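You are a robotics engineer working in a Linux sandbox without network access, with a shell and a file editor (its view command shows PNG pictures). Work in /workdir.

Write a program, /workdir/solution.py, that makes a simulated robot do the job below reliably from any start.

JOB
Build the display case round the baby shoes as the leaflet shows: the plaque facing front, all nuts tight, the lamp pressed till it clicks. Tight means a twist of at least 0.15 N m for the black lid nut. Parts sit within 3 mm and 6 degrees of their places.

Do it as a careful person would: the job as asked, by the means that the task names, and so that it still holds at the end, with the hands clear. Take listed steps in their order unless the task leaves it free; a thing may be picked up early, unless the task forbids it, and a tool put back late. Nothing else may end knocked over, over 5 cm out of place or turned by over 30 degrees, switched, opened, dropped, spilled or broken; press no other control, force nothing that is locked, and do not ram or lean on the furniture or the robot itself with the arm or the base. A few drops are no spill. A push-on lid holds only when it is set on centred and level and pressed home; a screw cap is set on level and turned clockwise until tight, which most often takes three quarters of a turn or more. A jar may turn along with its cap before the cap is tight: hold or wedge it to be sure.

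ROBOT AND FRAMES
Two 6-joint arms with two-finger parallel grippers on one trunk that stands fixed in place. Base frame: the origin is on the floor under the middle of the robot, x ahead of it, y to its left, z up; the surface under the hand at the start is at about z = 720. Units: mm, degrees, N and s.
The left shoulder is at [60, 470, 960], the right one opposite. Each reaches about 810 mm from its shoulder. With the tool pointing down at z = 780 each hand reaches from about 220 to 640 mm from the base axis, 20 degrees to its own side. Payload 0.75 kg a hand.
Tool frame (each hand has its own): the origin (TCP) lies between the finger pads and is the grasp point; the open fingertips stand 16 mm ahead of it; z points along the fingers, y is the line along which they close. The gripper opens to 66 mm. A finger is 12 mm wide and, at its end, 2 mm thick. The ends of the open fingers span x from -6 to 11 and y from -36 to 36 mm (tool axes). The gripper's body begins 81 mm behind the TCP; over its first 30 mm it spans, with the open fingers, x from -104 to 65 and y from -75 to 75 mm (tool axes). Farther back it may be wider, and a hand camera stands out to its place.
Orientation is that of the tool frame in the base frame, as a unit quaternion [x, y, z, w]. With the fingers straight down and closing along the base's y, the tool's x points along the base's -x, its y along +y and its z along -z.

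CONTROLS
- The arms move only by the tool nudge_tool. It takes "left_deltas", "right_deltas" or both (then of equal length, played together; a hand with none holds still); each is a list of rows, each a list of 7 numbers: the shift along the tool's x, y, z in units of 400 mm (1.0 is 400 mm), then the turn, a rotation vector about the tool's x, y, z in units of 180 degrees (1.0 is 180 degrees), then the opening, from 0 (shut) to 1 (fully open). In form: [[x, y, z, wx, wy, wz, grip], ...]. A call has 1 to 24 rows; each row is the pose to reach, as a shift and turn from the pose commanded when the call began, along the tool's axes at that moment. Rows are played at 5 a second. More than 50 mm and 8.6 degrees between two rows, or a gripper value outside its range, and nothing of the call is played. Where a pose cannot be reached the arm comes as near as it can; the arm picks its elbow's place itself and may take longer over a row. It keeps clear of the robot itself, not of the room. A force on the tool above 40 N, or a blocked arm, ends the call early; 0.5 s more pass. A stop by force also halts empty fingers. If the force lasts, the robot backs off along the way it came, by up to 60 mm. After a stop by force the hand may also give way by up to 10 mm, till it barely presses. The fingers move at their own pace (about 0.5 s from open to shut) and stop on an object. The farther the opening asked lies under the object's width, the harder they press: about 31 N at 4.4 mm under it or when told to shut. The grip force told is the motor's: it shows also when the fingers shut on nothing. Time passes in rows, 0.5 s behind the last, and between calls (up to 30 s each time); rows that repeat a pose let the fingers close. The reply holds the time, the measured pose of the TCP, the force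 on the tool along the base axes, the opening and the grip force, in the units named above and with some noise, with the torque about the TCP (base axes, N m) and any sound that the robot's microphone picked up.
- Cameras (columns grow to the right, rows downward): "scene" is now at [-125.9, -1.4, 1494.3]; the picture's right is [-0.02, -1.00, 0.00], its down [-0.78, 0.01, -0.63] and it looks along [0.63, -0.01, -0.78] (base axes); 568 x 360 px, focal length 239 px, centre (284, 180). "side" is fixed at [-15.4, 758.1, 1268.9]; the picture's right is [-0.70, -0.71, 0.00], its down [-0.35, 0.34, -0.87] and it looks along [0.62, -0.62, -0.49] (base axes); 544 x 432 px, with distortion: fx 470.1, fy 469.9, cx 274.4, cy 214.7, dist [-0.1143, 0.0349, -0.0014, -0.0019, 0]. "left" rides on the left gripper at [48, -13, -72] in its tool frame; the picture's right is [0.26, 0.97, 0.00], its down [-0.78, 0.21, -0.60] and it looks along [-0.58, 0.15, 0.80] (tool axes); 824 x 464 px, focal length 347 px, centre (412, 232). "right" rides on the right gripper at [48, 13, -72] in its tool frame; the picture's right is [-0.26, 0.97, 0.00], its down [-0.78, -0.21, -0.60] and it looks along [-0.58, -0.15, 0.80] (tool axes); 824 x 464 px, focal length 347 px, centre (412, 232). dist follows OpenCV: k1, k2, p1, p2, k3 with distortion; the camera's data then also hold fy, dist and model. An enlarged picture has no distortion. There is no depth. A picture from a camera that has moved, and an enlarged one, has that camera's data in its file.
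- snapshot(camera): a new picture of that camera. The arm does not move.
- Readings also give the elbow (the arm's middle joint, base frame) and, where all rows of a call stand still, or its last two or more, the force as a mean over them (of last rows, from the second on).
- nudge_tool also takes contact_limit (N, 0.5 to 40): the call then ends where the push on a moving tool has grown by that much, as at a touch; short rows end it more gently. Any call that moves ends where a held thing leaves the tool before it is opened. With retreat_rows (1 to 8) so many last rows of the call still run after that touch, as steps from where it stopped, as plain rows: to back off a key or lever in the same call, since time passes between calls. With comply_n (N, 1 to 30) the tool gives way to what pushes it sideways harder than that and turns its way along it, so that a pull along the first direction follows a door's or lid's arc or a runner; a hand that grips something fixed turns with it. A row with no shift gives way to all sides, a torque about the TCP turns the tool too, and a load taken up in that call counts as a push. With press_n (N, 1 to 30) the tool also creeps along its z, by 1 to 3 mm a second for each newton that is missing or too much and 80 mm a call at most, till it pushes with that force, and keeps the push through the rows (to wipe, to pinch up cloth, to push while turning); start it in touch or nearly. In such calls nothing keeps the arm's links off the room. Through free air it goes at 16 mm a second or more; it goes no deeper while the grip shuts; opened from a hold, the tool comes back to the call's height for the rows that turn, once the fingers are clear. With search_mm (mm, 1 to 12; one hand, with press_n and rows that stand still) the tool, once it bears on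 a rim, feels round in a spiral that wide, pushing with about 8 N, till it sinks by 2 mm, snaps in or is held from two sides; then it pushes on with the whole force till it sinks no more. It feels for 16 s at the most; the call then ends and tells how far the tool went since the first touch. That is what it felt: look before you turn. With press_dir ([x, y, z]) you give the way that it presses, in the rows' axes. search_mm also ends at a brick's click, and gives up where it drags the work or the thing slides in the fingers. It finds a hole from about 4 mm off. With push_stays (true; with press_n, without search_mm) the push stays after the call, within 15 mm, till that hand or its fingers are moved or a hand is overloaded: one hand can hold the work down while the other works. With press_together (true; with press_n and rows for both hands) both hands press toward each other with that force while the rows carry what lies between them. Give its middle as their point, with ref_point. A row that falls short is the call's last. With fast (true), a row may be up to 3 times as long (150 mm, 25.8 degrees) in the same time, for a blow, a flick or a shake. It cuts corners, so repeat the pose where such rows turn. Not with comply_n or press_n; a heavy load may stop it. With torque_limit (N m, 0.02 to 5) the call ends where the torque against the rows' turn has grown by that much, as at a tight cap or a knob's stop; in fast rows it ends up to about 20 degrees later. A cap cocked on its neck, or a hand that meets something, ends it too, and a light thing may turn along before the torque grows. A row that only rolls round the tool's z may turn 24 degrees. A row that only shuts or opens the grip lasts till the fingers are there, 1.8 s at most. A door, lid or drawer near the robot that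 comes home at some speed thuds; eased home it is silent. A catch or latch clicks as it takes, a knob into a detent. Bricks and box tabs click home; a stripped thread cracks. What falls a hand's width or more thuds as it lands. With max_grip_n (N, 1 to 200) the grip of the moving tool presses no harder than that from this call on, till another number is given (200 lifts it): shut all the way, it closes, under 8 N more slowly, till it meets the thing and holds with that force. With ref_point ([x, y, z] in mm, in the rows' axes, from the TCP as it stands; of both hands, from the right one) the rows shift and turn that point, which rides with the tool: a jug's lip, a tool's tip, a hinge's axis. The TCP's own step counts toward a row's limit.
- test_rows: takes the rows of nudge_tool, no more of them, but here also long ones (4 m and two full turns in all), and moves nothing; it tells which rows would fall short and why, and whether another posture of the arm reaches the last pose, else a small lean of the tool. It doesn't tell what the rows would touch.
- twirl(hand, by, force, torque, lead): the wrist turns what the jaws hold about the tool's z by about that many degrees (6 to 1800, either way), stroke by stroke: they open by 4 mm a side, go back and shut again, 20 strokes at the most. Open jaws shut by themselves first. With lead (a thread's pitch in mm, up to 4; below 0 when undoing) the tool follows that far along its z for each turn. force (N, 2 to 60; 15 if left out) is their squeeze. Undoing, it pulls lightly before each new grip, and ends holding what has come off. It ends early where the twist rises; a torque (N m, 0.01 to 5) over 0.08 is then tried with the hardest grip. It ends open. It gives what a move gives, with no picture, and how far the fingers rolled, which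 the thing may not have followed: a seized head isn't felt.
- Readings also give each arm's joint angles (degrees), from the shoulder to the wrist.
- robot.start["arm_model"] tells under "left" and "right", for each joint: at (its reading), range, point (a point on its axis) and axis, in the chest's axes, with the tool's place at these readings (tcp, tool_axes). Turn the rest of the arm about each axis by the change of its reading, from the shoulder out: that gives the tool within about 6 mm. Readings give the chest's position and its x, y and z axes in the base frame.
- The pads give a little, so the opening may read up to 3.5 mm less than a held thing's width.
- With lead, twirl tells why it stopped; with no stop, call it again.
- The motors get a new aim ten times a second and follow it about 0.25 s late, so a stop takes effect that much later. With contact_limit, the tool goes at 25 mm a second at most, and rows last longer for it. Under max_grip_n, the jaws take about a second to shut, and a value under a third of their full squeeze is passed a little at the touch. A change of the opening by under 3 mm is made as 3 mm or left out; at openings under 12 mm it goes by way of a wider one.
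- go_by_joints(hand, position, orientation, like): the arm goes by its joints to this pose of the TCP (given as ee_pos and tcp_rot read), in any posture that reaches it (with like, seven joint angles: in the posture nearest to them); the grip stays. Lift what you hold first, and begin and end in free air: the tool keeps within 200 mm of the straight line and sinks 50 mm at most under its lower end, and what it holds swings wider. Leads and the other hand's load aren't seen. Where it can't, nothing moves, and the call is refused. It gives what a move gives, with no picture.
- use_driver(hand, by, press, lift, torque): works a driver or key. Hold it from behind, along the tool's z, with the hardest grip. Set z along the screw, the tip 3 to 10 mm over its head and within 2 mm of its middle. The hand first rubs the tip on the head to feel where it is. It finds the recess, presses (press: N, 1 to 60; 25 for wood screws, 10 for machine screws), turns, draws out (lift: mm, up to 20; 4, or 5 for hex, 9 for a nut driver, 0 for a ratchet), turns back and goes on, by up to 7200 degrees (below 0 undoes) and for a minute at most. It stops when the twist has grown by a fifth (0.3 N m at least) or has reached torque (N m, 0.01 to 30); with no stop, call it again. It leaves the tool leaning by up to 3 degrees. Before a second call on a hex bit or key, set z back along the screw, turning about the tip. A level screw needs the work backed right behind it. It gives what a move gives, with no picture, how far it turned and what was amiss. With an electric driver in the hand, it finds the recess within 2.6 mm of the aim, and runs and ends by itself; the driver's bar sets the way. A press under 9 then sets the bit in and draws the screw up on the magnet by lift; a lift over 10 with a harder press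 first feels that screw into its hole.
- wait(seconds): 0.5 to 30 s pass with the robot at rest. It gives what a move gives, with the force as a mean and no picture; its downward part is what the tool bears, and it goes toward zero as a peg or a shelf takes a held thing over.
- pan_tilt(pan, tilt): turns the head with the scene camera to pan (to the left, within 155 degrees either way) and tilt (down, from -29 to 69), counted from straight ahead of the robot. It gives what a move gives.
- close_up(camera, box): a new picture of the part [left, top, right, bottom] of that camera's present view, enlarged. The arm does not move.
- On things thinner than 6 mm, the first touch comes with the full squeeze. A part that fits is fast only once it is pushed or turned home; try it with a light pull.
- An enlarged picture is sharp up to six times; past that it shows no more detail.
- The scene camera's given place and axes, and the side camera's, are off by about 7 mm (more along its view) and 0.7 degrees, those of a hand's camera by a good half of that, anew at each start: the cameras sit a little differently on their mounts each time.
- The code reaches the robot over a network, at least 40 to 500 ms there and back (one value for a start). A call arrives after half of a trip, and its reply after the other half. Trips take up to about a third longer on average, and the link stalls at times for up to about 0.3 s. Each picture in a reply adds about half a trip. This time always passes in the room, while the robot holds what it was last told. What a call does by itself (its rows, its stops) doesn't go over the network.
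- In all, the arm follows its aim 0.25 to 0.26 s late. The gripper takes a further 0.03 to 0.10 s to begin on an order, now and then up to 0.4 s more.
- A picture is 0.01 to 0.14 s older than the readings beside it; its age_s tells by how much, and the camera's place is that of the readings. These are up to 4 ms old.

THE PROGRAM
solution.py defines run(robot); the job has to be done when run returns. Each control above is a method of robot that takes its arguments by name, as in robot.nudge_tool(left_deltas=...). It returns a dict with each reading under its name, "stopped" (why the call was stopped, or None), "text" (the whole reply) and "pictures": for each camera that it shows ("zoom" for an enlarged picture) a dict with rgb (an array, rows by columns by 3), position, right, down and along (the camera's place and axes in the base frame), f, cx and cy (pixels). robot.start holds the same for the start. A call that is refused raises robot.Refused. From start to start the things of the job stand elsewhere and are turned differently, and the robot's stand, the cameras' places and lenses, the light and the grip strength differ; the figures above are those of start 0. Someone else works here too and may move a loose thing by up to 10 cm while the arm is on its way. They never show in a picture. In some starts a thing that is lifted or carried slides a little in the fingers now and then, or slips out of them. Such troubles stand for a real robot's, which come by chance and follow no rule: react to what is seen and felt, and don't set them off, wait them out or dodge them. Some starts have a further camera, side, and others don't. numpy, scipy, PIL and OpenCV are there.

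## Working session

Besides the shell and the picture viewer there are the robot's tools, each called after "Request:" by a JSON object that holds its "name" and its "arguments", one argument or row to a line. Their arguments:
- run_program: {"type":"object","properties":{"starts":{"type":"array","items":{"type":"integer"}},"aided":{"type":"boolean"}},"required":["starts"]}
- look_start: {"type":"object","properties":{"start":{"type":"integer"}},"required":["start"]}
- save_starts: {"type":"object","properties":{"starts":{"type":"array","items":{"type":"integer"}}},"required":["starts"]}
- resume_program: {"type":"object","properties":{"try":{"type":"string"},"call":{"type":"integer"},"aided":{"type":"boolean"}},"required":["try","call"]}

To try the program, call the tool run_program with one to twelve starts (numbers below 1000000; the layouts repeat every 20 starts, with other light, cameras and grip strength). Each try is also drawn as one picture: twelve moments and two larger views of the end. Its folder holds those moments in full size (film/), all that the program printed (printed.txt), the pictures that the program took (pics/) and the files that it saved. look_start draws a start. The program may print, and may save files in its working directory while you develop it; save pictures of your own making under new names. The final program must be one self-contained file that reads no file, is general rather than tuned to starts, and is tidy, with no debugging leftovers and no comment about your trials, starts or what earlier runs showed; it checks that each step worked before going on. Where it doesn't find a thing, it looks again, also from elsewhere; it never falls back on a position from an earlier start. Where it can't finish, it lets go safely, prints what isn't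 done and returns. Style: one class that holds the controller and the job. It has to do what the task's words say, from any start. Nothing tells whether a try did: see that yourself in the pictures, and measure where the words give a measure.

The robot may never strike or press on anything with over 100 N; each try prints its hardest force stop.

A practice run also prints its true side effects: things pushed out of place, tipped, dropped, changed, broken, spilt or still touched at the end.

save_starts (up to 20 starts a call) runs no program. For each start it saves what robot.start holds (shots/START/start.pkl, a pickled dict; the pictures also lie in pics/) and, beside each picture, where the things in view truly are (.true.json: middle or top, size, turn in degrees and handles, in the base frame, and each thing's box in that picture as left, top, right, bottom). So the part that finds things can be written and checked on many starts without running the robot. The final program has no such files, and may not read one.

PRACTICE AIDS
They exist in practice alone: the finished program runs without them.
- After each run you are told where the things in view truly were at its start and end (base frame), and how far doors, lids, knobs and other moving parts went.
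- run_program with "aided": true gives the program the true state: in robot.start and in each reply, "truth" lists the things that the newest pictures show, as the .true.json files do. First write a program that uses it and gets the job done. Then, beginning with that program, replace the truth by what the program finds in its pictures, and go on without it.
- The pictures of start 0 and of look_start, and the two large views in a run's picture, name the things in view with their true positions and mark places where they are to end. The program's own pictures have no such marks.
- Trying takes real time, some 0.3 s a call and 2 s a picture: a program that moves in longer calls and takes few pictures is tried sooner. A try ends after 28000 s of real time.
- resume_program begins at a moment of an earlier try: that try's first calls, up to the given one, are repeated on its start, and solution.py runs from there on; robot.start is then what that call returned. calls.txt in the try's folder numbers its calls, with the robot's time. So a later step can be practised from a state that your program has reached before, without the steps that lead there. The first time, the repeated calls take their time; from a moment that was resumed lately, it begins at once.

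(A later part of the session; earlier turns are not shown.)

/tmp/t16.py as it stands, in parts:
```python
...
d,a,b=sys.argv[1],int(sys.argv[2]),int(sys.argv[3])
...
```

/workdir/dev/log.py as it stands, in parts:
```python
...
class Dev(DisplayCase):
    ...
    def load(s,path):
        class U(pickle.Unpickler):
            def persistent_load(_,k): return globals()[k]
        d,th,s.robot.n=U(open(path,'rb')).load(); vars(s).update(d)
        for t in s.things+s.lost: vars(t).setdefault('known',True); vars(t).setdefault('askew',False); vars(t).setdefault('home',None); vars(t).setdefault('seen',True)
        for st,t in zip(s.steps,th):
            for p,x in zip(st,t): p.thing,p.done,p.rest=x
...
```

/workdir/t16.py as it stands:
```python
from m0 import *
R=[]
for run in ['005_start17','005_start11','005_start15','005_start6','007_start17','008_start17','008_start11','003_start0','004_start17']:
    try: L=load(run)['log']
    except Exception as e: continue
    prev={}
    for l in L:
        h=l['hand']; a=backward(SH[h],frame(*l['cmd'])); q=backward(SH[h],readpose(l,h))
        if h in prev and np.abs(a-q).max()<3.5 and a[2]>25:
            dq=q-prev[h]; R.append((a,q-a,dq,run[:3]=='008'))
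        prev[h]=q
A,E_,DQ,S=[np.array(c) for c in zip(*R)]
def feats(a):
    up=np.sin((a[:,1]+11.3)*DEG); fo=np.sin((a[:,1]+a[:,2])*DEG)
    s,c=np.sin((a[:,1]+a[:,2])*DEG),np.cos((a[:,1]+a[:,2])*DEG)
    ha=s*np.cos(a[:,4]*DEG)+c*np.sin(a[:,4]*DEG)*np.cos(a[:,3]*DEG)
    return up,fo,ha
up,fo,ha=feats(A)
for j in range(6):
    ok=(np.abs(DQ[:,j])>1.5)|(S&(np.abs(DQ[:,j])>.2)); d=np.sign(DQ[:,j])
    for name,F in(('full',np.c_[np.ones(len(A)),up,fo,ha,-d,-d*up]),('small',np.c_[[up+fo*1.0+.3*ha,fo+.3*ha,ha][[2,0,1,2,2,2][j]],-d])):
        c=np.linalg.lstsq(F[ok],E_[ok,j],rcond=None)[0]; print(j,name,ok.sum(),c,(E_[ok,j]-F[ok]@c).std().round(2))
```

```bash
cd /workdir && sed -e "s/^    print(d\[5:\].*/    print(d[5:],' '.join(f'{n}:{s:.1f}({y:.1f})' for n,s,y in out),flush=True)/" dev/lean.py > dev/lean2.py && python3 dev/lean2.py 027_start343 024_start320
```

```text
024_start320 163:-4.2(-1.4) 178:-3.8(-3.1) 181:-3.7(-3.1) 190:-3.9(-3.1) 236:-4.0(-3.1) 239:-4.0(-3.2) 252:-4.0(-3.1) 263:-4.1(-3.1) 278:-4.1(-3.1) 281:-4.1(-3.1) 294:-4.1(-3.1) 304:-4.1(-3.1) 359:-4.1(-3.1) 363:-4.1(-3.1) 375:-4.1(-3.1) 386:-4.0(-3.2) 414:-4.1(-3.1) 420:-4.1(-3.1) 424:-4.1(-3.1) 431:-4.1(-3.1) 437:-4.1(-3.1) 441:-4.1(-3.1) 445:-4.1(-3.1) 449:-4.1(-3.1) 453:-4.1(-3.1) 457:-4.1(-3.1) 461:-4.1(-3.1) 465:-4.1(-3.2) 473:-4.1(-3.2) 486:-4.1(-3.1) 504:-4.1(-3.1) 511:-4.1(-3.2) 515:-4.1(-3.2) 521:-4.1(-3.1) 527:-4.1(-3.1) 531:-4.1(-3.1) 535:-4.1(-3.1) 539:-4.1(-3.1) 543:-4.0(-3.1) 547:-4.1(-3.1) 551:-4.1(-3.1) 555:-4.0(-3.1) 563:-4.0(-3.1) 580:-4.1(-3.1) 586:-4.2(-3.1) 590:-4.1(-3.1) 596:-4.1(-3.1) 602:-4.2(-3.1) 608:-4.1(-3.1) 612:-4.1(-3.1) 616:-4.1(-3.1) 620:-4.2(-3.1) 624:-4.1(-3.1) 657:-4.1(-4.1) 664:-4.1(-4.1) 668:-4.1(-4.1) 680:-3.8(-4.1) 704:-3.8(-4.1) 727:-4.1(-4.1) 733:-4.1(-4.1) 737:-4.1(-4.1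) 743:-4.1(-4.1) 749:-4.0(-4.1) 753:-4.0(-4.1) 757:-4.0(-4.0) 761:-4.0(-4.0) 765:-3.9(-4.0) 781:-4.0(-4.0) 794:-3.9(-4.0) 797:-3.9(-4.0) 807:-3.9(-4.0) 822:-4.0(-4.1) 825:-4.0(-4.1) 841:-4.1(-4.0) 949:0.1(-4.5) 968:0.0(-4.6) 986:-0.0(-4.6) 1011:0.1(-4.6) 1039:-0.0(-4.5) 1063:0.1(-4.3) 1106:0.1(-4.2) 1125:0.1(-4.1) 1139:0.0(-4.1) 1142:0.1(-4.1) 1158:0.1(-3.9) 1221:0.1(-4.1) 1242:0.1(-4.1) 1255:0.1(-4.1) 1258:0.1(-4.1) 1268:0.1(-4.1) 1330:0.0(-4.0) 1349:0.1(-4.1) 1363:0.1(-4.1) 1366:0.1(-4.1) 1379:0.1(-4.1) 1439:0.0(-3.9) 1457:0.1(-3.9) 1469:0.1(-3.9) 1472:0.1(-3.9) 1482:0.1(-3.9) 1485:0.1(-3.9)
027_start343 145:-0.1(-0.0) 148:-0.1(-0.0) 159:-0.0(-0.0) 175:0.2(-0.0) 178:0.2(-0.0) 193:0.3(-0.1) 210:0.0(-0.0) 220:0.0(-0.0) 237:0.1(-0.0) 240:-0.0(-0.0) 253:0.1(-0.0) 264:0.1(-0.0) 284:0.1(-0.0) 287:0.1(-0.0) 329:0.3(-0.1) 332:0.2(-0.0) 355:0.2(-0.0) 369:0.1(-0.0) 437:0.1(-0.0) 456:0.1(-0.1) 462:0.2(-0.0) 466:-0.0(-0.0) 472:0.1(-0.0) 479:0.0(-0.0) 483:0.1(-0.0) 487:0.1(-0.0) 491:0.2(-0.0) 495:0.1(-0.0) 499:0.1(-0.0) 503:0.2(-0.0) 510:0.2(-0.0) 525:-0.1(0.0) 531:0.1(-0.0) 535:0.1(-0.0) 541:0.2(0.0) 547:0.2(-0.1) 551:0.1(-0.0) 555:0.2(-0.0) 560:-0.2(-0.0) 564:0.1(-0.0) 568:0.1(-0.0) 572:0.2(-0.1) 579:0.1(-0.1) 592:0.1(-0.0) 599:0.1(-0.0) 603:0.1(-0.0) 609:0.1(-0.0) 615:0.1(-0.1) 619:0.0(-0.0) 623:0.1(-0.1) 627:0.1(-0.1) 631:0.1(-0.1) 635:0.1(-0.1) 639:0.2(-0.0) 646:0.1(-0.1) 661:0.2(-0.1) 664:0.1(-0.1) 674:0.2(-0.1) 688:0.1(-0.1) 691:0.2(-0.1) 701:0.4(-0.1) 765:-4.4(-0.1) 784:-4.3(-0.2) 798:-4.4(-0.1) 801:-4.3(-0.2) 812:-4.2(-0.3) 871:-4.4(-0.6) 894:-4.3(-0.5) 907:-4.3(-0.5) 910:-4.2(-0.6) 920:-4.2(-0.6) 981:-4.3(-0.9) 1001:-4.2(-0.9) 1014:-4.3(-0.9) 1017:-4.3(-0.8) 1030:-4.3(-0.9) 1101:-4.3(-1.0) 1120:-4.2(-1.0) 1134:-4.2(-1.0) 1137:-4.2(-1.0) 1150:-4.2(-1.0) 1154:-4.1(-1.0)
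```

```bash
cd /workdir && ls runs/027_start343/pics/*.png | xargs -n1 basename | sort -n | awk -F_ '$1>=695 && $1<=770' | tr '\n' ' '; echo; cat dev/strip.py; grep -nE "stroke|TURN|released|SETBACK" runs/024_start320/log.txt | sed -n 14,50p | cut -c1-220
```

```text
701_zoom.png 702_left.png 705_right.png 708_right.png 718_right.png 723_right.png 729_right.png 734_right.png 739_right.png 744_right.png 750_right.png 755_right.png 760_right.png 765_zoom.png 766_right.png 770_right.png 
"""python3 dev/strip.py out.jpg run_dir first last [-c cols] [-s scale] [-k kinds]: all raw pictures numbered first..last"""
import sys,glob,os,subprocess
a=sys.argv[1:]; kinds='zoom,left,right'
if '-k' in a: i=a.index('-k'); kinds=a[i+1]; del a[i:i+2]
ns=sorted(int(os.path.basename(f).split('_')[0]) for f in glob.glob(a[1]+'/pics/*.png') if f[:-4].split('_')[-1] in kinds.split(','))
ns=[str(n) for n in ns if int(a[2])<=n<=int(a[3])]; print(len(ns))
subprocess.run(['python3','dev/sheet.py',a[0],a[1],*ns,'-r',*a[4:]])
1116:[731 t875] released [-0.1  0.6  0.2  0.8  0.1  0.6]
1145:[757 t909] released [-0.5 -0.8  0.3  0.1  0.3 -0. ]
1169:[790 t954] released [ 0.1 -0.4  3.9 -0.3  0.2  0. ]
1170:[790 t954] TURN right tilt -40.0 rows 11
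1181:[799 t973]   stroke 82.33 0.0 z [-0.1  0.   4.  -0.  -0.  -0. ] gap 20.1 [-4.1, -6.7, -1.1] [0.11, 0.07, 0.08] None
1186:[804 t982]   stroke 82.89 82.33 z [ 0.1 -0.   3.7 -0.   0.  -0. ] gap 20.8 [-6.3, -9.5, 1.9] [0.11, 0.01, 0.1] None
1191:[809 t991]   stroke 82.77 165.22 z [ 0.  -0.   3.6 -0.   0.  -0. ] gap 20.8 [-5.7, -8.0, -0.2] [0.12, 0.0, 0.08] None
1196:[814 t1001]   stroke 83.18 247.99 z [-0.  -0.   3.4 -0.  -0.  -0. ] gap 20.1 [-3.7, -6.6, 0.3] [0.12, 0.03, 0.09] None
1201:[819 t1010]   stroke 83.28 331.17 z [ 0.  -0.   3.1 -0.  -0.  -0. ] gap 20.5 [-2.4, -6.2, 0.0] [0.12, 0.03, 0.09] None
1206:[824 t1019]   stroke 82.98 414.45 z [ 0.1 -0.   2.9 -0.   0.   0. ] gap 20.8 [-1.8, -5.2, -2.6] [0.17, -0.11, 0.1] None
1211:[829 t1029]   stroke 83.04 497.43 z [ 0.  -0.   2.6 -0.  -0.   0. ] gap 20.1 [-5.2, -7.4, 0.4] [0.18, 0.02, 0.04] None
1216:[837 t1040]   stroke 82.66 580.47 z [-0.  -0.1  1.9 -0.   0.  -0. ] gap 20.1 [-2.7, -5.3, 0.6] [0.15, 0.0, 0.1] None
1221:[842 t1050]   stroke 83.72 663.14 z [ 0.  -0.1  1.6 -0.  -0.   0. ] gap 20.8 [-3.0, -6.6, 1.7] [0.15, 0.03, 0.05] None
1226:[847 t1060]   stroke 83.41 746.85 z [-0.  -0.1  1.5 -0.   0.  -0. ] gap 20.8 [-3.3, -6.9, 1.8] [0.17, 0.02, 0.11] None
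1231:[852 t1070]   stroke 83.95 830.26 z [-0.  -0.1  1.1 -0.   0.  -0. ] gap 20.1 [-8.1, -11.4, 3.2] [0.12, 0.06, 0.07] None
1236:[860 t1082]   stroke 82.79 914.22 z [-0.1 -0.1  0.9 -0.   0.  -0. ] gap 20.1 [-4.5, -7.2, 0.5] [0.05, 0.06, 0.08] None
1241:[865 t1091]   stroke 83.02 997.01 z [-0.1 -0.1  0.5 -0.  -0.  -0. ] gap 20.8 [-6.1, -8.7, 1.0] [0.13, 0.06, 0.07] None
1246:[870 t1100]   stroke 83.66 1080.03 z [-0.  -0.1  0.3 -0.   0.  -0. ] gap 20.8 [-8.0, -10.2, 2.3] [0.13, 0.06, 0.06] None
1251:[875 t1109]   stroke 83.33 1163.69 z [-0.  -0.1  0.2 -0.   0.  -0. ] gap 20.1 [-5.6, -8.4, 1.3] [0.21, 0.05, 0.07] None
1256:[880 t1119]   stroke 83.06 1247.02 z [-0.  -0.1 -0.1 -0.  -0.  -0. ] gap 20.5 [-4.7, -7.8, 1.9] [0.05, 0.04, 0.08] None
1261:[885 t1129]   stroke 83.44 1330.08 z [-0.  -0.1 -0.2 -0.  -0.  -0. ] gap 20.8 [-6.0, -9.4, 2.2] [0.07, 0.09, 0.08] None
1267:[890 t1139]   stroke 65.77 1413.52 z [-0.1 -0.1 -0.6 -0.   0.   0. ] gap 20.1 [2.0, 3.0, 2.8] [-0.13, 0.11, -0.09] stopped in row 10 (right hand): the torque grew by the amount asked; the commanded pose is now the m
1282:[904 t1155]   stroke 22.51 1479.29 z [-0.   0.   0.2 -0.   0.  -0. ] gap 20.5 [9.4, 7.4, -0.7] [-0.02, 0.07, 0.08] None
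1288:[909 t1161]   stroke 2.72 1509.29 z [-0.  -0.   0.1 -0.   0.   0. ] gap 20.8 [-7.0, -2.8, -1.9] [-0.05, -0.11, -0.18] stopped in row 3 (right hand): the torque grew by the amount asked; the commanded pose is now the
1307:[922 t1174]   stroke 21.7 1539.29 z [-0.  0.  0. -0.  0. -0.] gap 20.5 [9.1, 6.2, -1.7] [0.06, 0.08, 0.05] None
1313:[927 t1180]   stroke 32.01 1569.29 z [ 0. -0. -0. -0.  0. -0.] gap 20.1 [-4.1, -1.6, -2.5] [-0.03, -0.17, -0.12] stopped in row 6 (right hand): the torque grew by the amount asked; the commanded pose is now the meas
1330:[940 t1194]   stroke 22.15 1601.3 z [-0.1  0.   0.1 -0.   0.   0. ] gap 20.5 [8.5, 6.2, -1.0] [-0.02, 0.07, 0.17] None
1335:[946 t1201]   stroke 22.07 1631.3 z [-0.  -0.1 -0.8 -0.   0.  -0. ] gap 20.8 [8.9, 6.0, 0.1] [0.01, 0.06, 0.13] None
1341:[951 t1206]   stroke 1.71 1661.3 z [-0. -0. -0. -0.  0. -0.] gap 20.5 [-6.4, -3.5, -1.9] [-0.06, -0.04, -0.04] stopped in row 2 (right hand): the torque grew by the amount asked; the commanded pose is now the measur
1360:[964 t1219]   stroke 22.6 1691.3 z [-0.1  0.   0.  -0.   0.   0. ] gap 20.8 [9.3, 6.1, -1.1] [0.01, 0.09, 0.17] None
1365:[969 t1224]   stroke 22.42 1721.3 z [ 0. -0.  0. -0.  0. -0.] gap 20.8 [8.6, 5.9, -2.8] [0.03, 0.07, 0.16] None
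1370:[974 t1230]   stroke 22.61 1751.3 z [ 0.  -0.   0.1 -0.   0.  -0. ] gap 20.8 [8.2, 6.3, -2.4] [0.01, 0.0, 0.13] None
1376:[979 t1236]   stroke 1.61 1781.3 z [-0. -0.  0. -0.  0.  0.] gap 20.5 [-6.0, -2.1, -1.8] [-0.02, -0.1, -0.02] stopped in row 2 (right hand): the torque grew by the amount asked; the commanded pose is now the measure
1395:[992 t1248]   stroke 21.97 1811.3 z [-0.1  0.  -0.  -0.   0.  -0. ] gap 20.8 [9.2, 4.8, -1.5] [0.02, 0.03, 0.15] None
1400:[997 t1254]   stroke 22.79 1841.3 z [-0. -0.  0. -0.  0. -0.] gap 20.8 [8.4, 5.1, -1.1] [-0.01, 0.03, 0.13] None
1406:[1002 t1260]   stroke 1.67 1871.3 z [ 0.1 -0.1 -0.7 -0.   0.   0. ] gap 20.5 [-6.8, -3.4, -2.9] [-0.02, -0.06, -0.05] stopped in row 2 (right hand): the torque grew by the amount asked; the commanded pose is now the
1425:[1015 t1273]   stroke 22.09 1901.3 z [-0. -0.  0. -0.  0.  0.] gap 20.8 [9.1, 6.3, -2.0] [0.0, 0.06, 0.19] None
```

```bash
cd /workdir && python3 dev/strip.py /tmp/a.jpg runs/027_start343 701 766 -c 4 -s 0.55; sed -n 690,770p runs/027_start343/calls.txt | awk '{printf "%s ", $0; if (NR%6==0) print ""}'
```

```text
15
690 791.0 s nudge_tool 691 796.7 s nudge_tool 692 797.9 s nudge_tool 693 802.5 s nudge_tool 694 802.6 s snapshot 695 803.9 s nudge_tool 
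696 810.0 s nudge_tool 697 811.2 s nudge_tool 698 815.8 s nudge_tool 699 815.9 s snapshot 700 817.2 s nudge_tool 701 822.9 s nudge_tool 
702 824.1 s nudge_tool 703 828.7 s nudge_tool 704 828.8 s snapshot 705 830.1 s nudge_tool 706 835.9 s nudge_tool 707 837.0 s nudge_tool 
708 841.6 s nudge_tool 709 841.7 s snapshot 710 843.0 s nudge_tool 711 849.7 s nudge_tool 712 850.9 s nudge_tool 713 852.3 s nudge_tool 
714 852.4 s close_up 715 852.5 s snapshot 716 853.4 s go_by_joints 717 858.0 s nudge_tool 718 858.1 s snapshot 719 859.4 s nudge_tool 
720 859.4 s snapshot 721 860.7 s nudge_tool 722 861.6 s nudge_tool 723 862.8 s nudge_tool 724 864.0 s nudge_tool 725 865.2 s nudge_tool 
726 866.4 s nudge_tool 727 866.4 s snapshot 728 868.1 s nudge_tool 729 869.3 s nudge_tool 730 870.4 s nudge_tool 731 871.8 s nudge_tool 
732 871.9 s close_up 733 872.0 s snapshot 734 877.4 s nudge_tool 735 880.4 s nudge_tool 736 880.5 s snapshot 737 881.9 s nudge_tool 
738 882.0 s snapshot 739 883.0 s nudge_tool 740 884.0 s nudge_tool 741 885.2 s nudge_tool 742 886.8 s nudge_tool 743 886.9 s snapshot 
744 891.7 s nudge_tool 745 892.7 s nudge_tool 746 892.8 s close_up 747 892.9 s snapshot 748 894.6 s nudge_tool 749 894.7 s close_up 
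750 894.8 s snapshot 751 895.7 s nudge_tool 752 896.5 s nudge_tool 753 897.9 s nudge_tool 754 899.0 s nudge_tool 755 900.0 s nudge_tool 
756 901.2 s nudge_tool 757 902.4 s nudge_tool 758 903.6 s nudge_tool 759 903.6 s close_up 760 903.8 s snapshot 761 906.9 s nudge_tool 
762 907.0 s snapshot 763 908.2 s nudge_tool 764 908.3 s snapshot 765 909.5 s nudge_tool 766 910.5 s nudge_tool 767 911.7 s nudge_tool 
768 916.3 s nudge_tool 769 917.7 s nudge_tool 770 922.2 s nudge_tool 
```

View /tmp/a.jpg

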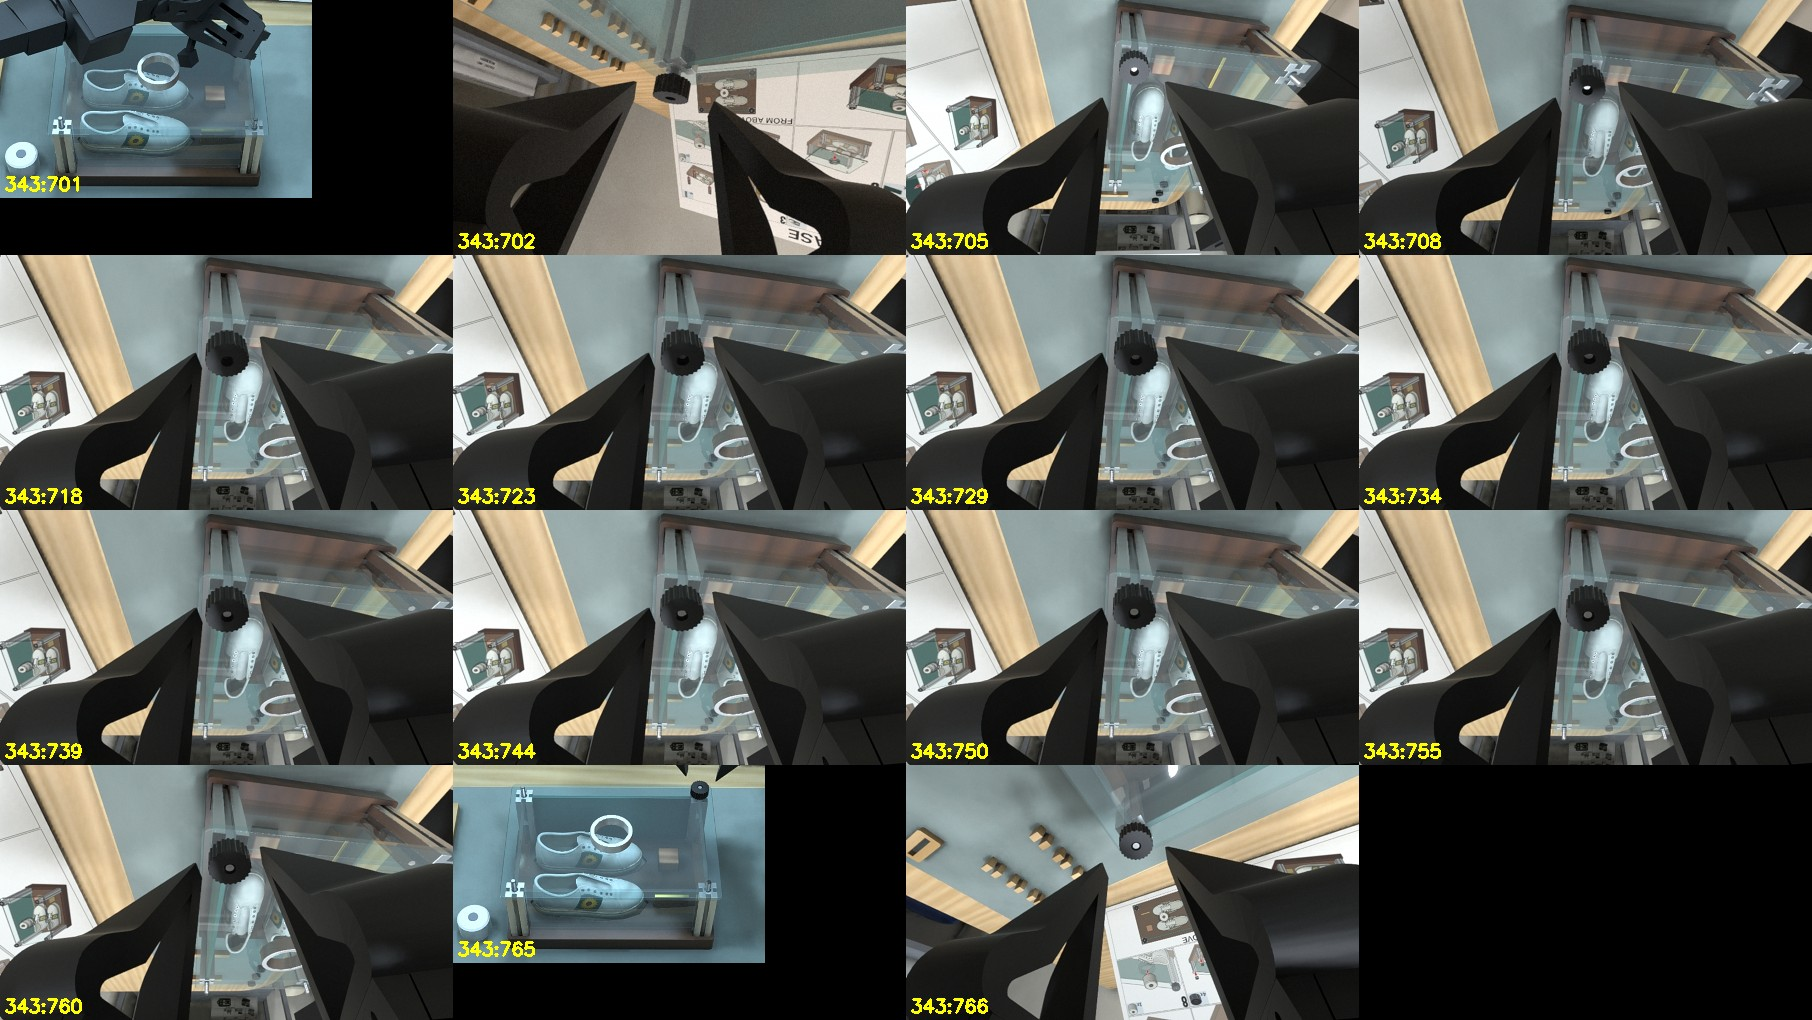

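```bash
cd /workdir && python3 dev/strip.py /tmp/a.jpg runs/027_start343 705 760 -c 4 -s 1.8 -x 470,20,720,190
```

```text
11
```

View /tmp/a.jpg

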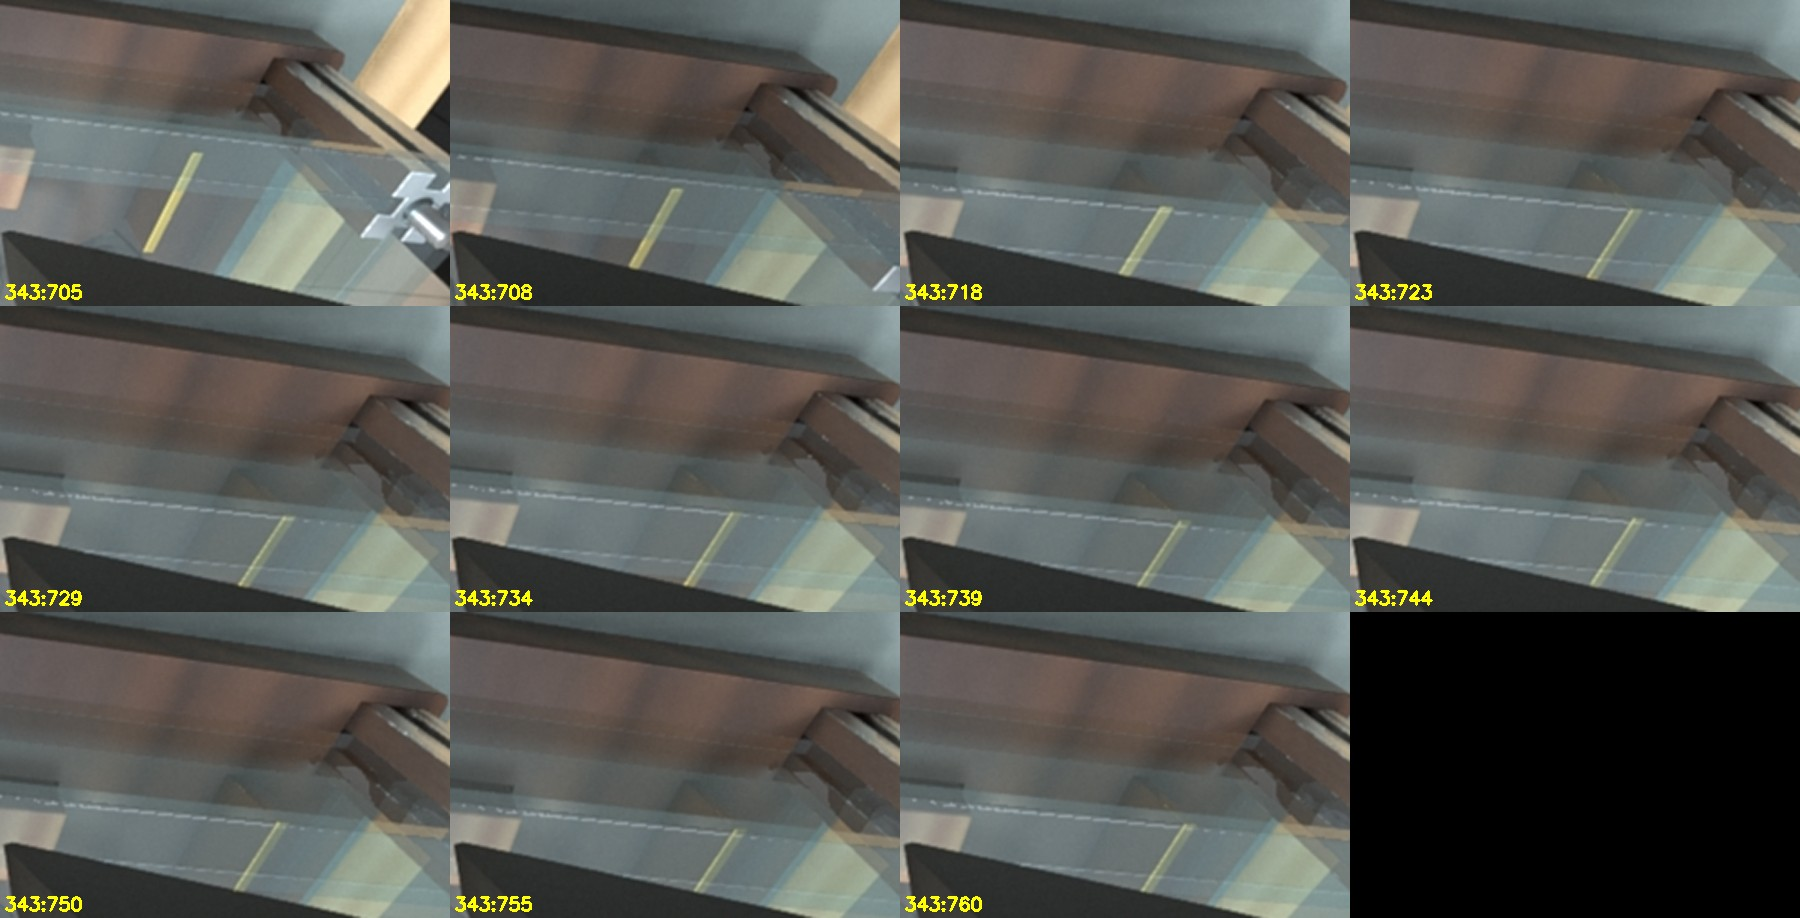

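```bash
cd /workdir && cat dev/strokes.py; cat /tmp/t16.py; cat > /tmp/t20.py <<'E'
import pickle,sys,glob,re,numpy as np
np.set_printoptions(precision=1,suppress=True,linewidth=220)
for d in sorted(sum([glob.glob(f'runs/{r}*') for r in sys.argv[1:]],[])):
    M=pickle.load(open(d+'/moves.pkl','rb')); L=open(d+'/log.txt').read().splitlines()
    byn={m['n']:i for i,m in enumerate(M)}
    cur=None
    for l in L:
        n=int(re.match(r'\[(\d+)',l).group(1)) if l.startswith('[') and re.match(r'\[(\d+) t',l) else None
        if 'TURN' in l:
            if cur: print(d[5:],cur[0],'dz',np.array(cur[1]),'dxy',np.array(cur[2]))
            cur=[' '.join(l.split()[3:]),[],[]]
        if ' stroke ' in l and n in byn and l.rstrip().endswith('None') and float(l.split()[3])>40:
            i=byn[n]; a,b=M[i-1]['miss'],M[i]['miss']
            cur[1].append(b[2]-a[2]); cur[2].append(np.hypot(*(b-a)[:2]))
    if cur: print(d[5:],cur[0],'dz',np.array(cur[1]),'dxy',np.array(cur[2]))
E
python3 /tmp/t20.py 024 | cut -c1-260
```

```text
import re,sys,glob
for d in sum([sorted(glob.glob('/workdir/runs/'+a)) for a in sys.argv[1:]],[]):
    cur=None
    for l in open(d+'/log.txt'):
        if 'TURN' in l:
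            if cur: print(cur)
            m=re.search(r'TURN (\w)\w+ tilt (\S+) rows (\d+)',l); cur=f"{d[-3:]} {m[1]}{float(m[2]):4.0f} x{m[3]}: "
        elif ' stroke ' in l:
            m=re.search(r'stroke (\S+) (\S+) z .* gap (\S+) (\[.*?\]) (\[.*?\]) (.*)',l); a,t=float(m[1]),float(m[2]); s=m[6]
            if s!='None' or t>1650: cur+=f" {t:.0f}+{a:.0f}{'T' if 'torque' in s else 'L' if 'left the' in s else '' if s=='None' else '?'}({eval(m[5])[2]:.2f})"
    if cur: print(cur)
import pickle,glob,re,numpy as np,sys
sys.path.insert(0,'/workdir'); from solution import *
np.set_printoptions(precision=2,suppress=True,linewidth=220)
d,a,b=sys.argv[1],int(sys.argv[2]),int(sys.argv[3])
for m in pickle.load(open(f'runs/{d}/moves.pkl','rb')):
    if a<=m['n']<=b:
        sh=np.array([60,470*(1 if m['arm']=='left' else -1),960.])
        print(m['n'],m['k'],'L' if m['learn'] else ' ','from',np.round(apply(forward(sh,m['q0']),PAD),1),'to',np.round(apply(forward(sh,m['got']),PAD),1),'miss',np.round(m['miss'],1),'dq',np.sign(np.round((m['want']-m['prev'])/.08)).astype(int),'got-want',m['got']-m['want'],'trim',m['trim'][:,0],'st %.0f'%np.linalg.norm(wrist_of(forward(sh,m['got']))-sh))
024_start320 right tilt -40.0 rows 11 dz [ 0.3  0.7  0.1 -0.2  0.1  0.2  0.6  0.2  1.5  0.9  0.8  0.2  1.4  1.8  0.7  1.2  0.6] dxy [0.9 0.6 1.1 1.8 1.4 1.6 1.8 2.8 1.6 1.3 1.8 1.2 1.9 1.7 2.  1.5 4.4]
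024_start320 left tilt -5.0 rows 20 dz [-0.6 -0.6 -0.7 -0.9 -0.4 -0.7 -0.9 -0.6 -1.2] dxy [0.6 1.5 0.8 0.3 0.4 0.7 0.9 0.8 2.5]
024_start320 right tilt -5.0 rows 20 dz [-0.5 -0.5 -0.5 -0.4 -0.5 -0.9 -2.3 -0.3 -0.7] dxy [1.  1.8 0.3 1.  0.8 0.3 2.2 1.3 0.8]
024_start320 left tilt -0.0 rows 20 dz [-1.2 -0.4 -0.5 -0.3 -0.7 -0.8 -0.6 -0.7 -1.2] dxy [0.7 1.9 0.5 0.6 1.2 2.3 0.8 0.5 1. ]
024_start321 right tilt -0.0 rows 20 dz [-0.7 -0.3 -0.2 -0.  -0.4  0.1 -0.5 -0.1 -0.7] dxy [0.7 2.3 0.2 0.7 2.8 2.3 0.6 1.1 0.3]
024_start321 right tilt -15.0 rows 20 dz [-0.3 -0.8 -0.8 -1.  -0.6 -0.9 -0.8 -1.  -0.6] dxy [0.9 0.9 2.6 0.5 0.4 0.2 0.6 1.6 0.1]
024_start321 left tilt -15.0 rows 20 dz [] dxy []
024_start321 right tilt -0.0 rows 20 dz [-0.9  0.2 -0.4 -0.3 -0.2  0.1  0.   0.1 -0.3] dxy [0.8 0.8 0.4 1.4 0.2 0.7 1.  0.9 1.7]
024_start321 right tilt -0.0 rows 20 dz [-1.2  0.  -0.9 -1.4 -0.9 -0.3 -0.9 -0.8 -0.5] dxy [0.2 0.7 2.3 1.4 2.  0.4 0.6 0.6 0.7]
024_start323 right tilt -10.0 rows 20 dz [ 1.  -0.3 -0.4 -0.2 -0.1 -0.3  0.3 -0.4  0.1] dxy [3.1 3.3 2.8 1.1 1.5 2.7 1.2 1.7 3.5]
024_start323 left tilt -5.0 rows 20 dz [-1.  -0.6 -0.6 -0.7 -0.9 -0.6 -0.8 -0.3 -0.9] dxy [1.6 1.5 0.9 0.3 0.8 0.3 0.5 1.  0.6]
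024_start323 right tilt -0.0 rows 20 dz [-0.7  0.  -0.3 -0.5 -0.8 -0.3 -0.4 -0.4  0.1 -0.7] dxy [0.8 0.7 2.  1.2 0.2 1.4 0.8 2.1 1.6 0.6]
024_start323 left tilt -0.0 rows 20 dz [-1.1 -0.4 -0.1 -1.1 -0.5 -0.4 -0.7 -0.5 -0.6] dxy [1.1 0.6 0.8 0.8 0.4 0.6 1.2 1.2 1. ]
024_start324 right tilt -5.0 rows 20 dz [-1.4 -0.6 -1.5 -0.2  0.1 -0.3 -0.9 -2.3 -0.9] dxy [0.3 1.5 2.9 1.3 2.7 2.5 1.6 2.1 2.1]
024_start324 left tilt -0.0 rows 20 dz [-0.7  0.5 -1.1 -0.6 -0.7 -0.9 -0.4 -0.6 -0.7] dxy [0.3 0.6 0.4 0.6 0.4 0.4 1.  0.7 0.7]
024_start324 right tilt -0.0 rows 20 dz [ 0.7 -0.5 -0.6 -0.7 -0.2 -0.3 -0.4 -0.5 -0.1 -0.4] dxy [1.4 1.3 0.3 1.4 2.8 0.7 0.1 0.5 2.6 1.3]
024_start324 left tilt -0.0 rows 20 dz [-0.9 -0.4 -0.5 -0.2 -0.5 -0.4 -0.5 -0.8 -0.6] dxy [3.5 0.9 1.2 4.1 0.5 1.1 1.1 2.5 2. ]
024_start326 right tilt -0.0 rows 20 dz [ 0.2  0.6 -0.1 -0.5  0.1  0.3  0.1 -0.4 -0.2] dxy [0.3 1.7 2.2 0.4 1.5 1.5 0.6 1.9 3.1]
024_start326 left tilt -25.0 rows 17 dz [-1.7 -0.4 -1.  -1.2 -0.7 -1.4 -1.6 -0.7 -1.3 -1.2 -1. ] dxy [0.3 0.5 1.6 1.2 1.6 0.4 1.6 0.4 1.5 1.1 1.8]
024_start326 right tilt -0.0 rows 20 dz [-0.8  0.2 -0.4  0.1 -0.4 -0.2 -0.1 -0.4 -0.5] dxy [1.1 1.3 1.1 0.4 1.1 0.8 0.3 1.2 1.5]
024_start326 left tilt -0.0 rows 20 dz [-0.5 -0.8 -0.9 -0.7 -0.8 -0.9 -0.8 -0.1 -0.6] dxy [0.5 1.1 1.8 1.1 0.9 0.8 1.2 1.  2. ]
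024_start327 right tilt -0.0 rows 20 dz [-1.  -0.4 -0.6 -0.2  0.1 -0.3 -0.3 -0.4 -0.2] dxy [1.3 2.7 0.3 1.1 0.8 1.8 1.7 1.5 1.5]
024_start327 left tilt -0.0 rows 20 dz [-0.9  0.1 -1.1 -0.8 -0.3  0.1 -0.6 -0.9 -0.2 -0.8] dxy [1.6 1.  0.8 0.8 1.9 0.4 1.4 2.  3.4 1.1]
024_start327 right tilt -0.0 rows 20 dz [-0.6 -0.4 -0.3 -0.2 -0.6 -0.3 -0.1 -0.3 -0.1 -0.1] dxy [2.7 0.6 1.  0.8 0.4 2.8 1.5 1.1 0.7 1.5]
024_start327 left tilt -0.0 rows 20 dz [ 0.6  0.4 -1.  -0.1 -0.2  0.1 -0.2 -0.5 -0.5 -0.5 -0.4] dxy [0.2 0.2 0.7 0.4 0.8 1.5 0.7 1.1 3.  1.7 0.9]
024_start328 right tilt -15.0 rows 20 dz [ 0.3  0.2 -0.2 -0.1 -0.1 -0.6 -0.3 -0.4 -0.4] dxy [0.1 1.1 2.6 1.7 0.4 0.9 2.8 1.1 1.5]
024_start328 left tilt -5.0 rows 20 dz [-1.  -0.9 -0.7 -0.6 -0.3 -0.9 -1.1 -0.5 -0.7] dxy [1.5 1.5 1.5 0.5 0.6 0.7 0.8 0.6 0.4]
024_start328 right tilt -0.0 rows 20 dz [ 0.   0.1 -0.8  0.1  0.1 -0.4  0.1  0.7 -0.1] dxy [0.7 2.1 1.  1.9 1.7 1.1 0.5 1.7 0.1]
024_start328 left tilt -0.0 rows 20 dz [-0.6  0.8 -0.5  0.1 -0.9 -0.3 -0.5 -0.7 -0.3] dxy [0.9 0.7 2.2 0.9 0.1 1.1 1.6 1.2 2.4]
024_start329 right tilt -0.0 rows 20 dz [-0.4  0.3  0.   0.2 -0.3  0.  -0.1 -0.3 -0.2] dxy [0.4 0.5 1.6 1.9 0.  1.  0.4 1.2 0.6]
024_start329 left tilt -0.0 rows 20 dz [-0.9 -0.3 -0.8 -0.4 -0.8 -0.6 -0.5 -0.9 -0.7 -0.4] dxy [1.4 0.9 1.3 1.5 1.  0.4 0.5 0.4 0.8 0.9]
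024_start329 right tilt -0.0 rows 20 dz [-1.2  0.2 -0.   0.  -0.3  0.2 -0.3 -0.3 -0.3] dxy [0.4 0.4 1.7 2.3 1.3 1.3 0.9 0.4 1.2]
024_start329 left tilt -0.0 rows 20 dz [-1.2  0.1 -0.2  0.1 -0.1 -0.  -0.4 -0.5  0.1] dxy [0.1 0.9 1.3 0.6 0.8 0.5 0.4 0.3 1.6]
024_start332 right tilt -30.0 rows 16 dz [-2.6  0.7 -0.1 -0.2  0.3  0.5 -1.1 -1.3 -0.  -0.9 -0.6 -1.8] dxy [2.9 1.9 1.8 4.4 4.3 3.8 2.8 4.7 4.9 3.3 6.7 4.6]
024_start332 left tilt -0.0 rows 20 dz [-1.1  0.1 -0.5 -0.7 -0.4 -0.6 -0.7 -0.4 -0.4] dxy [0.2 1.3 0.5 1.  1.3 0.2 0.5 0.3 0.9]
024_start332 right tilt -0.0 rows 20 dz [-0.4 -0.1  0.   0.3 -1.  -0.1 -0.1 -0.2  0.1 -1. ] dxy [0.8 0.6 0.6 1.  2.6 0.6 3.5 1.1 2.7 2.7]
024_start332 left tilt -0.0 rows 20 dz [-0.5 -0.7 -0.4 -0.5 -0.1 -0.3 -0.8  0.5 -0.4] dxy [1.4 2.1 0.5 0.7 0.9 2.4 0.9 0.5 2.5]
024_start334 right tilt -0.0 rows 20 dz [-0.6 -0.8 -0.1  0.  -0.1 -0.1 -0.1 -0.3  0.1] dxy [0.9 2.7 0.7 0.4 0.4 2.6 0.7 1.8 1.1]
024_start334 left tilt -25.0 rows 17 dz [-1.7 -1.6 -1.2 -1.3 -1.  -1.7 -0.5 -1.  -1.1 -1.  -1.1 -1.4] dxy [0.2 0.5 1.9 1.  0.6 1.8 1.  1.4 0.8 1.7 1.6 0.8]
024_start334 right tilt -0.0 rows 20 dz [-0.2 -0.4 -0.4 -0.5 -0.6 -0.5 -0.5 -0.6 -0.2] dxy [2.4 2.6 0.5 0.4 0.5 0.2 1.3 0.9 0.7]
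024_start334 left tilt -0.0 rows 20 dz [-0.3 -0.5  0.1 -0.2  0.1  0.1 -0.1  0.5  0.3] dxy [2.4 2.2 0.5 0.5 0.8 1.6 0.8 2.  1.4]
024_start336 right tilt -0.0 rows 20 dz [-0.3 -0.4 -1.  -0.6 -1.1 -1.2 -0.  -0.6 -0.9] dxy [0.6 1.4 1.3 0.4 0.5 0.  1.3 0.1 0.7]
024_start336 right tilt -30.0 rows 17 dz [ 0.9 -0.5  0.1 -0.4 -0.  -0.8 -0.1 -0.5 -0.6 -0.8 -0.3] dxy [0.7 0.3 0.8 1.2 0.5 0.8 0.1 0.5 1.4 0.2 1.2]
024_start336 right tilt -0.0 rows 20 dz [-0.4 -1.  -0.2 -0.6  0.  -0.3 -0.6 -0.3 -0.3] dxy [1.5 1.  1.  1.5 0.5 0.8 1.1 0.5 0.8]
024_start336 left tilt -0.0 rows 20 dz [-1.2  0.9 -0.3  0.3 -0.1 -0.4 -0.1  0.2  0.1] dxy [1.  2.1 1.1 1.2 0.6 0.9 1.3 2.  1.6]
024_start337 right tilt -0.0 rows 20 dz [-0.9  0.3  0.2 -0.4  0.2  0.4 -0.2  0.4 -0.1] dxy [0.4 1.5 0.1 0.4 0.9 1.4 1.8 1.9 0.4]
024_start337 left tilt -0.0 rows 20 dz [-0.8 -0.6 -0.4 -0.7 -0.6 -0.6 -0.6 -0.3 -0.3] dxy [0.8 0.4 2.  1.6 1.4 0.9 0.9 1.5 0.8]
024_start337 right tilt -0.0 rows 20 dz [-1.1 -0.9 -0.1 -1.2 -0.2 -0.3 -0.3 -0.5 -0.2] dxy [1.  0.5 0.4 1.6 1.1 1.2 0.5 1.  1.1]
024_start337 left tilt -0.0 rows 20 dz [-0.7 -0.2 -0.4  0.1 -0.2  0.1 -0.4  0.  -0.3] dxy [1.2 1.4 1.1 0.6 0.4 3.2 2.2 2.4 1.4]
```

```bash
cd /workdir && time python3 dev/lean.py 024 027 | cut -c1-200
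```

```text
024_start320 163:-4.2 178:-3.8 181:-3.7 190:-3.9 ... -4.0 -4.1 -4.1 -4.1 -4.1 -4.1 -4.0 0.0 0.1 0.1 yaw -3.9
024_start321 148:0.1 161:0.1 164:0.1 175:0.1 ... 0.1 0.1 0.2 0.2 0.2 0.1 0.1 0.2 0.3 0.1 yaw 0.8
024_start323 153:-0.1 156:-0.2 167:-0.1 184:0.0 ... -0.0 0.1 0.0 -0.0 0.1 -0.0 -0.0 -0.1 0.1 0.0 yaw 0.4
024_start324 142:-0.6 145:-0.6 159:-0.6 174:-0.6 ... -0.6 -0.6 -0.5 -0.4 -0.5 -0.4 -0.5 -0.1 -0.0 0.0 yaw -1.3
024_start326 138:0.2 153:-0.0 156:-0.1 167:0.0 ... 0.0 0.0 0.1 -0.1 -0.0 -0.1 -0.0 0.1 0.1 -0.1 yaw -0.0
024_start327 143:-0.8 146:-0.7 157:-0.6 172:-0.8 ... -0.7 -0.7 -0.7 -0.8 -0.8 -0.9 -0.7 -0.6 -0.4 -0.4 yaw -0.6
024_start328 126:-0.4 141:-0.3 144:-0.3 158:-0.3 ... -0.4 -0.3 -0.4 -0.4 -0.4 -0.3 -0.3 -0.4 -0.3 -0.3 yaw -0.4
024_start329 161:0.0 168:0.1 175:-0.2 191:-0.3 ... -0.0 0.1 0.0 -0.0 -0.1 -0.2 -0.1 0.0 0.1 0.1 yaw 0.0
024_start332 144:-4.3 189:-4.1 192:-4.1 205:-4.1 ... -4.1 -4.1 -4.1 -4.1 -4.1 -4.1 -4.0 -3.9 -4.0 -3.9 yaw -5.3
024_start334 123:-0.5 137:-0.7 140:-0.7 151:-0.7 ... -0.6 -0.6 -0.5 -0.6 -0.6 -0.7 -0.7 -0.3 -0.1 -0.4 yaw -2.7
024_start336 126:-0.5 142:-0.4 146:-0.4 157:-0.4 ... -0.4 -0.4 -0.4 -0.4 -0.5 -0.5 -0.4 -0.0 -0.1 -0.1 yaw -0.6
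024_start337 163:-0.3 179:-0.4 182:-0.4 193:-0.4 ... -0.4 -0.4 -0.4 -0.4 -0.4 -0.4 -0.3 -0.3 -0.1 -0.2 yaw -0.5
027_start340 202:6.6 220:6.9 250:5.6 258:-0.0 ... -0.0 0.1 -0.0 -0.2 -0.1 -0.0 -0.0 0.0 0.1 0.1 yaw -1.9
027_start341 184:0.0 187:0.1 197:0.1 211:0.2 ... 0.1 0.1 0.1 0.1 0.1 0.1 0.2 0.2 0.2 0.2 yaw -0.6
027_start342 203:-0.3 206:-0.3 219:-0.3 230:-0.3 ... -0.3 -0.2 -0.4 -0.5 -0.3 -0.3 -0.3 -0.2 -0.2 -0.2 yaw -0.1
027_start343 145:-0.1 148:-0.1 159:-0.0 175:0.2 ... 0.0 0.1 0.1 0.1 0.2 0.1 0.1 -4.3 -4.3 -4.2 yaw -1.0
027_start344 146:-0.3 149:-0.3 160:-0.3 175:-0.3 ... -0.3 -0.3 -0.3 -0.3 -0.4 -0.2 -0.2 -0.2 -0.0 -0.0 yaw 0.2
027_start345 143:-0.2 151:-0.2 156:-0.1 157:-0.2 ... -0.3 -0.2 -0.3 -0.3 -0.2 -0.2 -0.2 -0.2 -0.0 -0.1 yaw -1.5
027_start346 125:-0.2 139:-0.4 142:-0.3 153:-0.3 ... -0.3 -0.2 -0.1 -0.2 -0.3 -0.1 -0.1 0.0 0.2 0.2 yaw -1.2
027_start347 178:-0.5 181:-0.5 196:-0.5 204:-0.4 ... -0.4 -0.4 -0.4 -0.4 -0.4 -0.5 -0.2 -0.3 -0.1 -0.1 yaw 0.2
027_start348 130:0.2 145:0.3 148:0.3 159:0.3 ... 0.3 0.3 0.2 0.2 0.1 0.1 0.2 -0.1 -0.1 0.0 yaw -0.2
027_start349 157:-0.7 171:-0.7 174:-0.7 185:-0.8 ... -0.8 -0.7 -0.7 -0.8 -0.8 -0.8 -0.6 -0.6 -0.4 -0.3 yaw -0.3
027_start350 149:-0.6 152:-0.6 163:-0.6 178:-0.4 ... -0.6 -0.6 -0.6 -0.6 -0.6 -0.5 -0.4 -0.3 -0.1 -0.1 yaw -0.9
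027_start351 153:-0.7 158:-0.4 159:-0.5 174:-0.6 ... -0.6 -0.6 -0.7 -0.6 -0.5 -0.5 -0.5 -0.2 0.1 0.0 yaw -0.6
real	1m24.337s
user	2m44.278s
sys	0m1.552s
```

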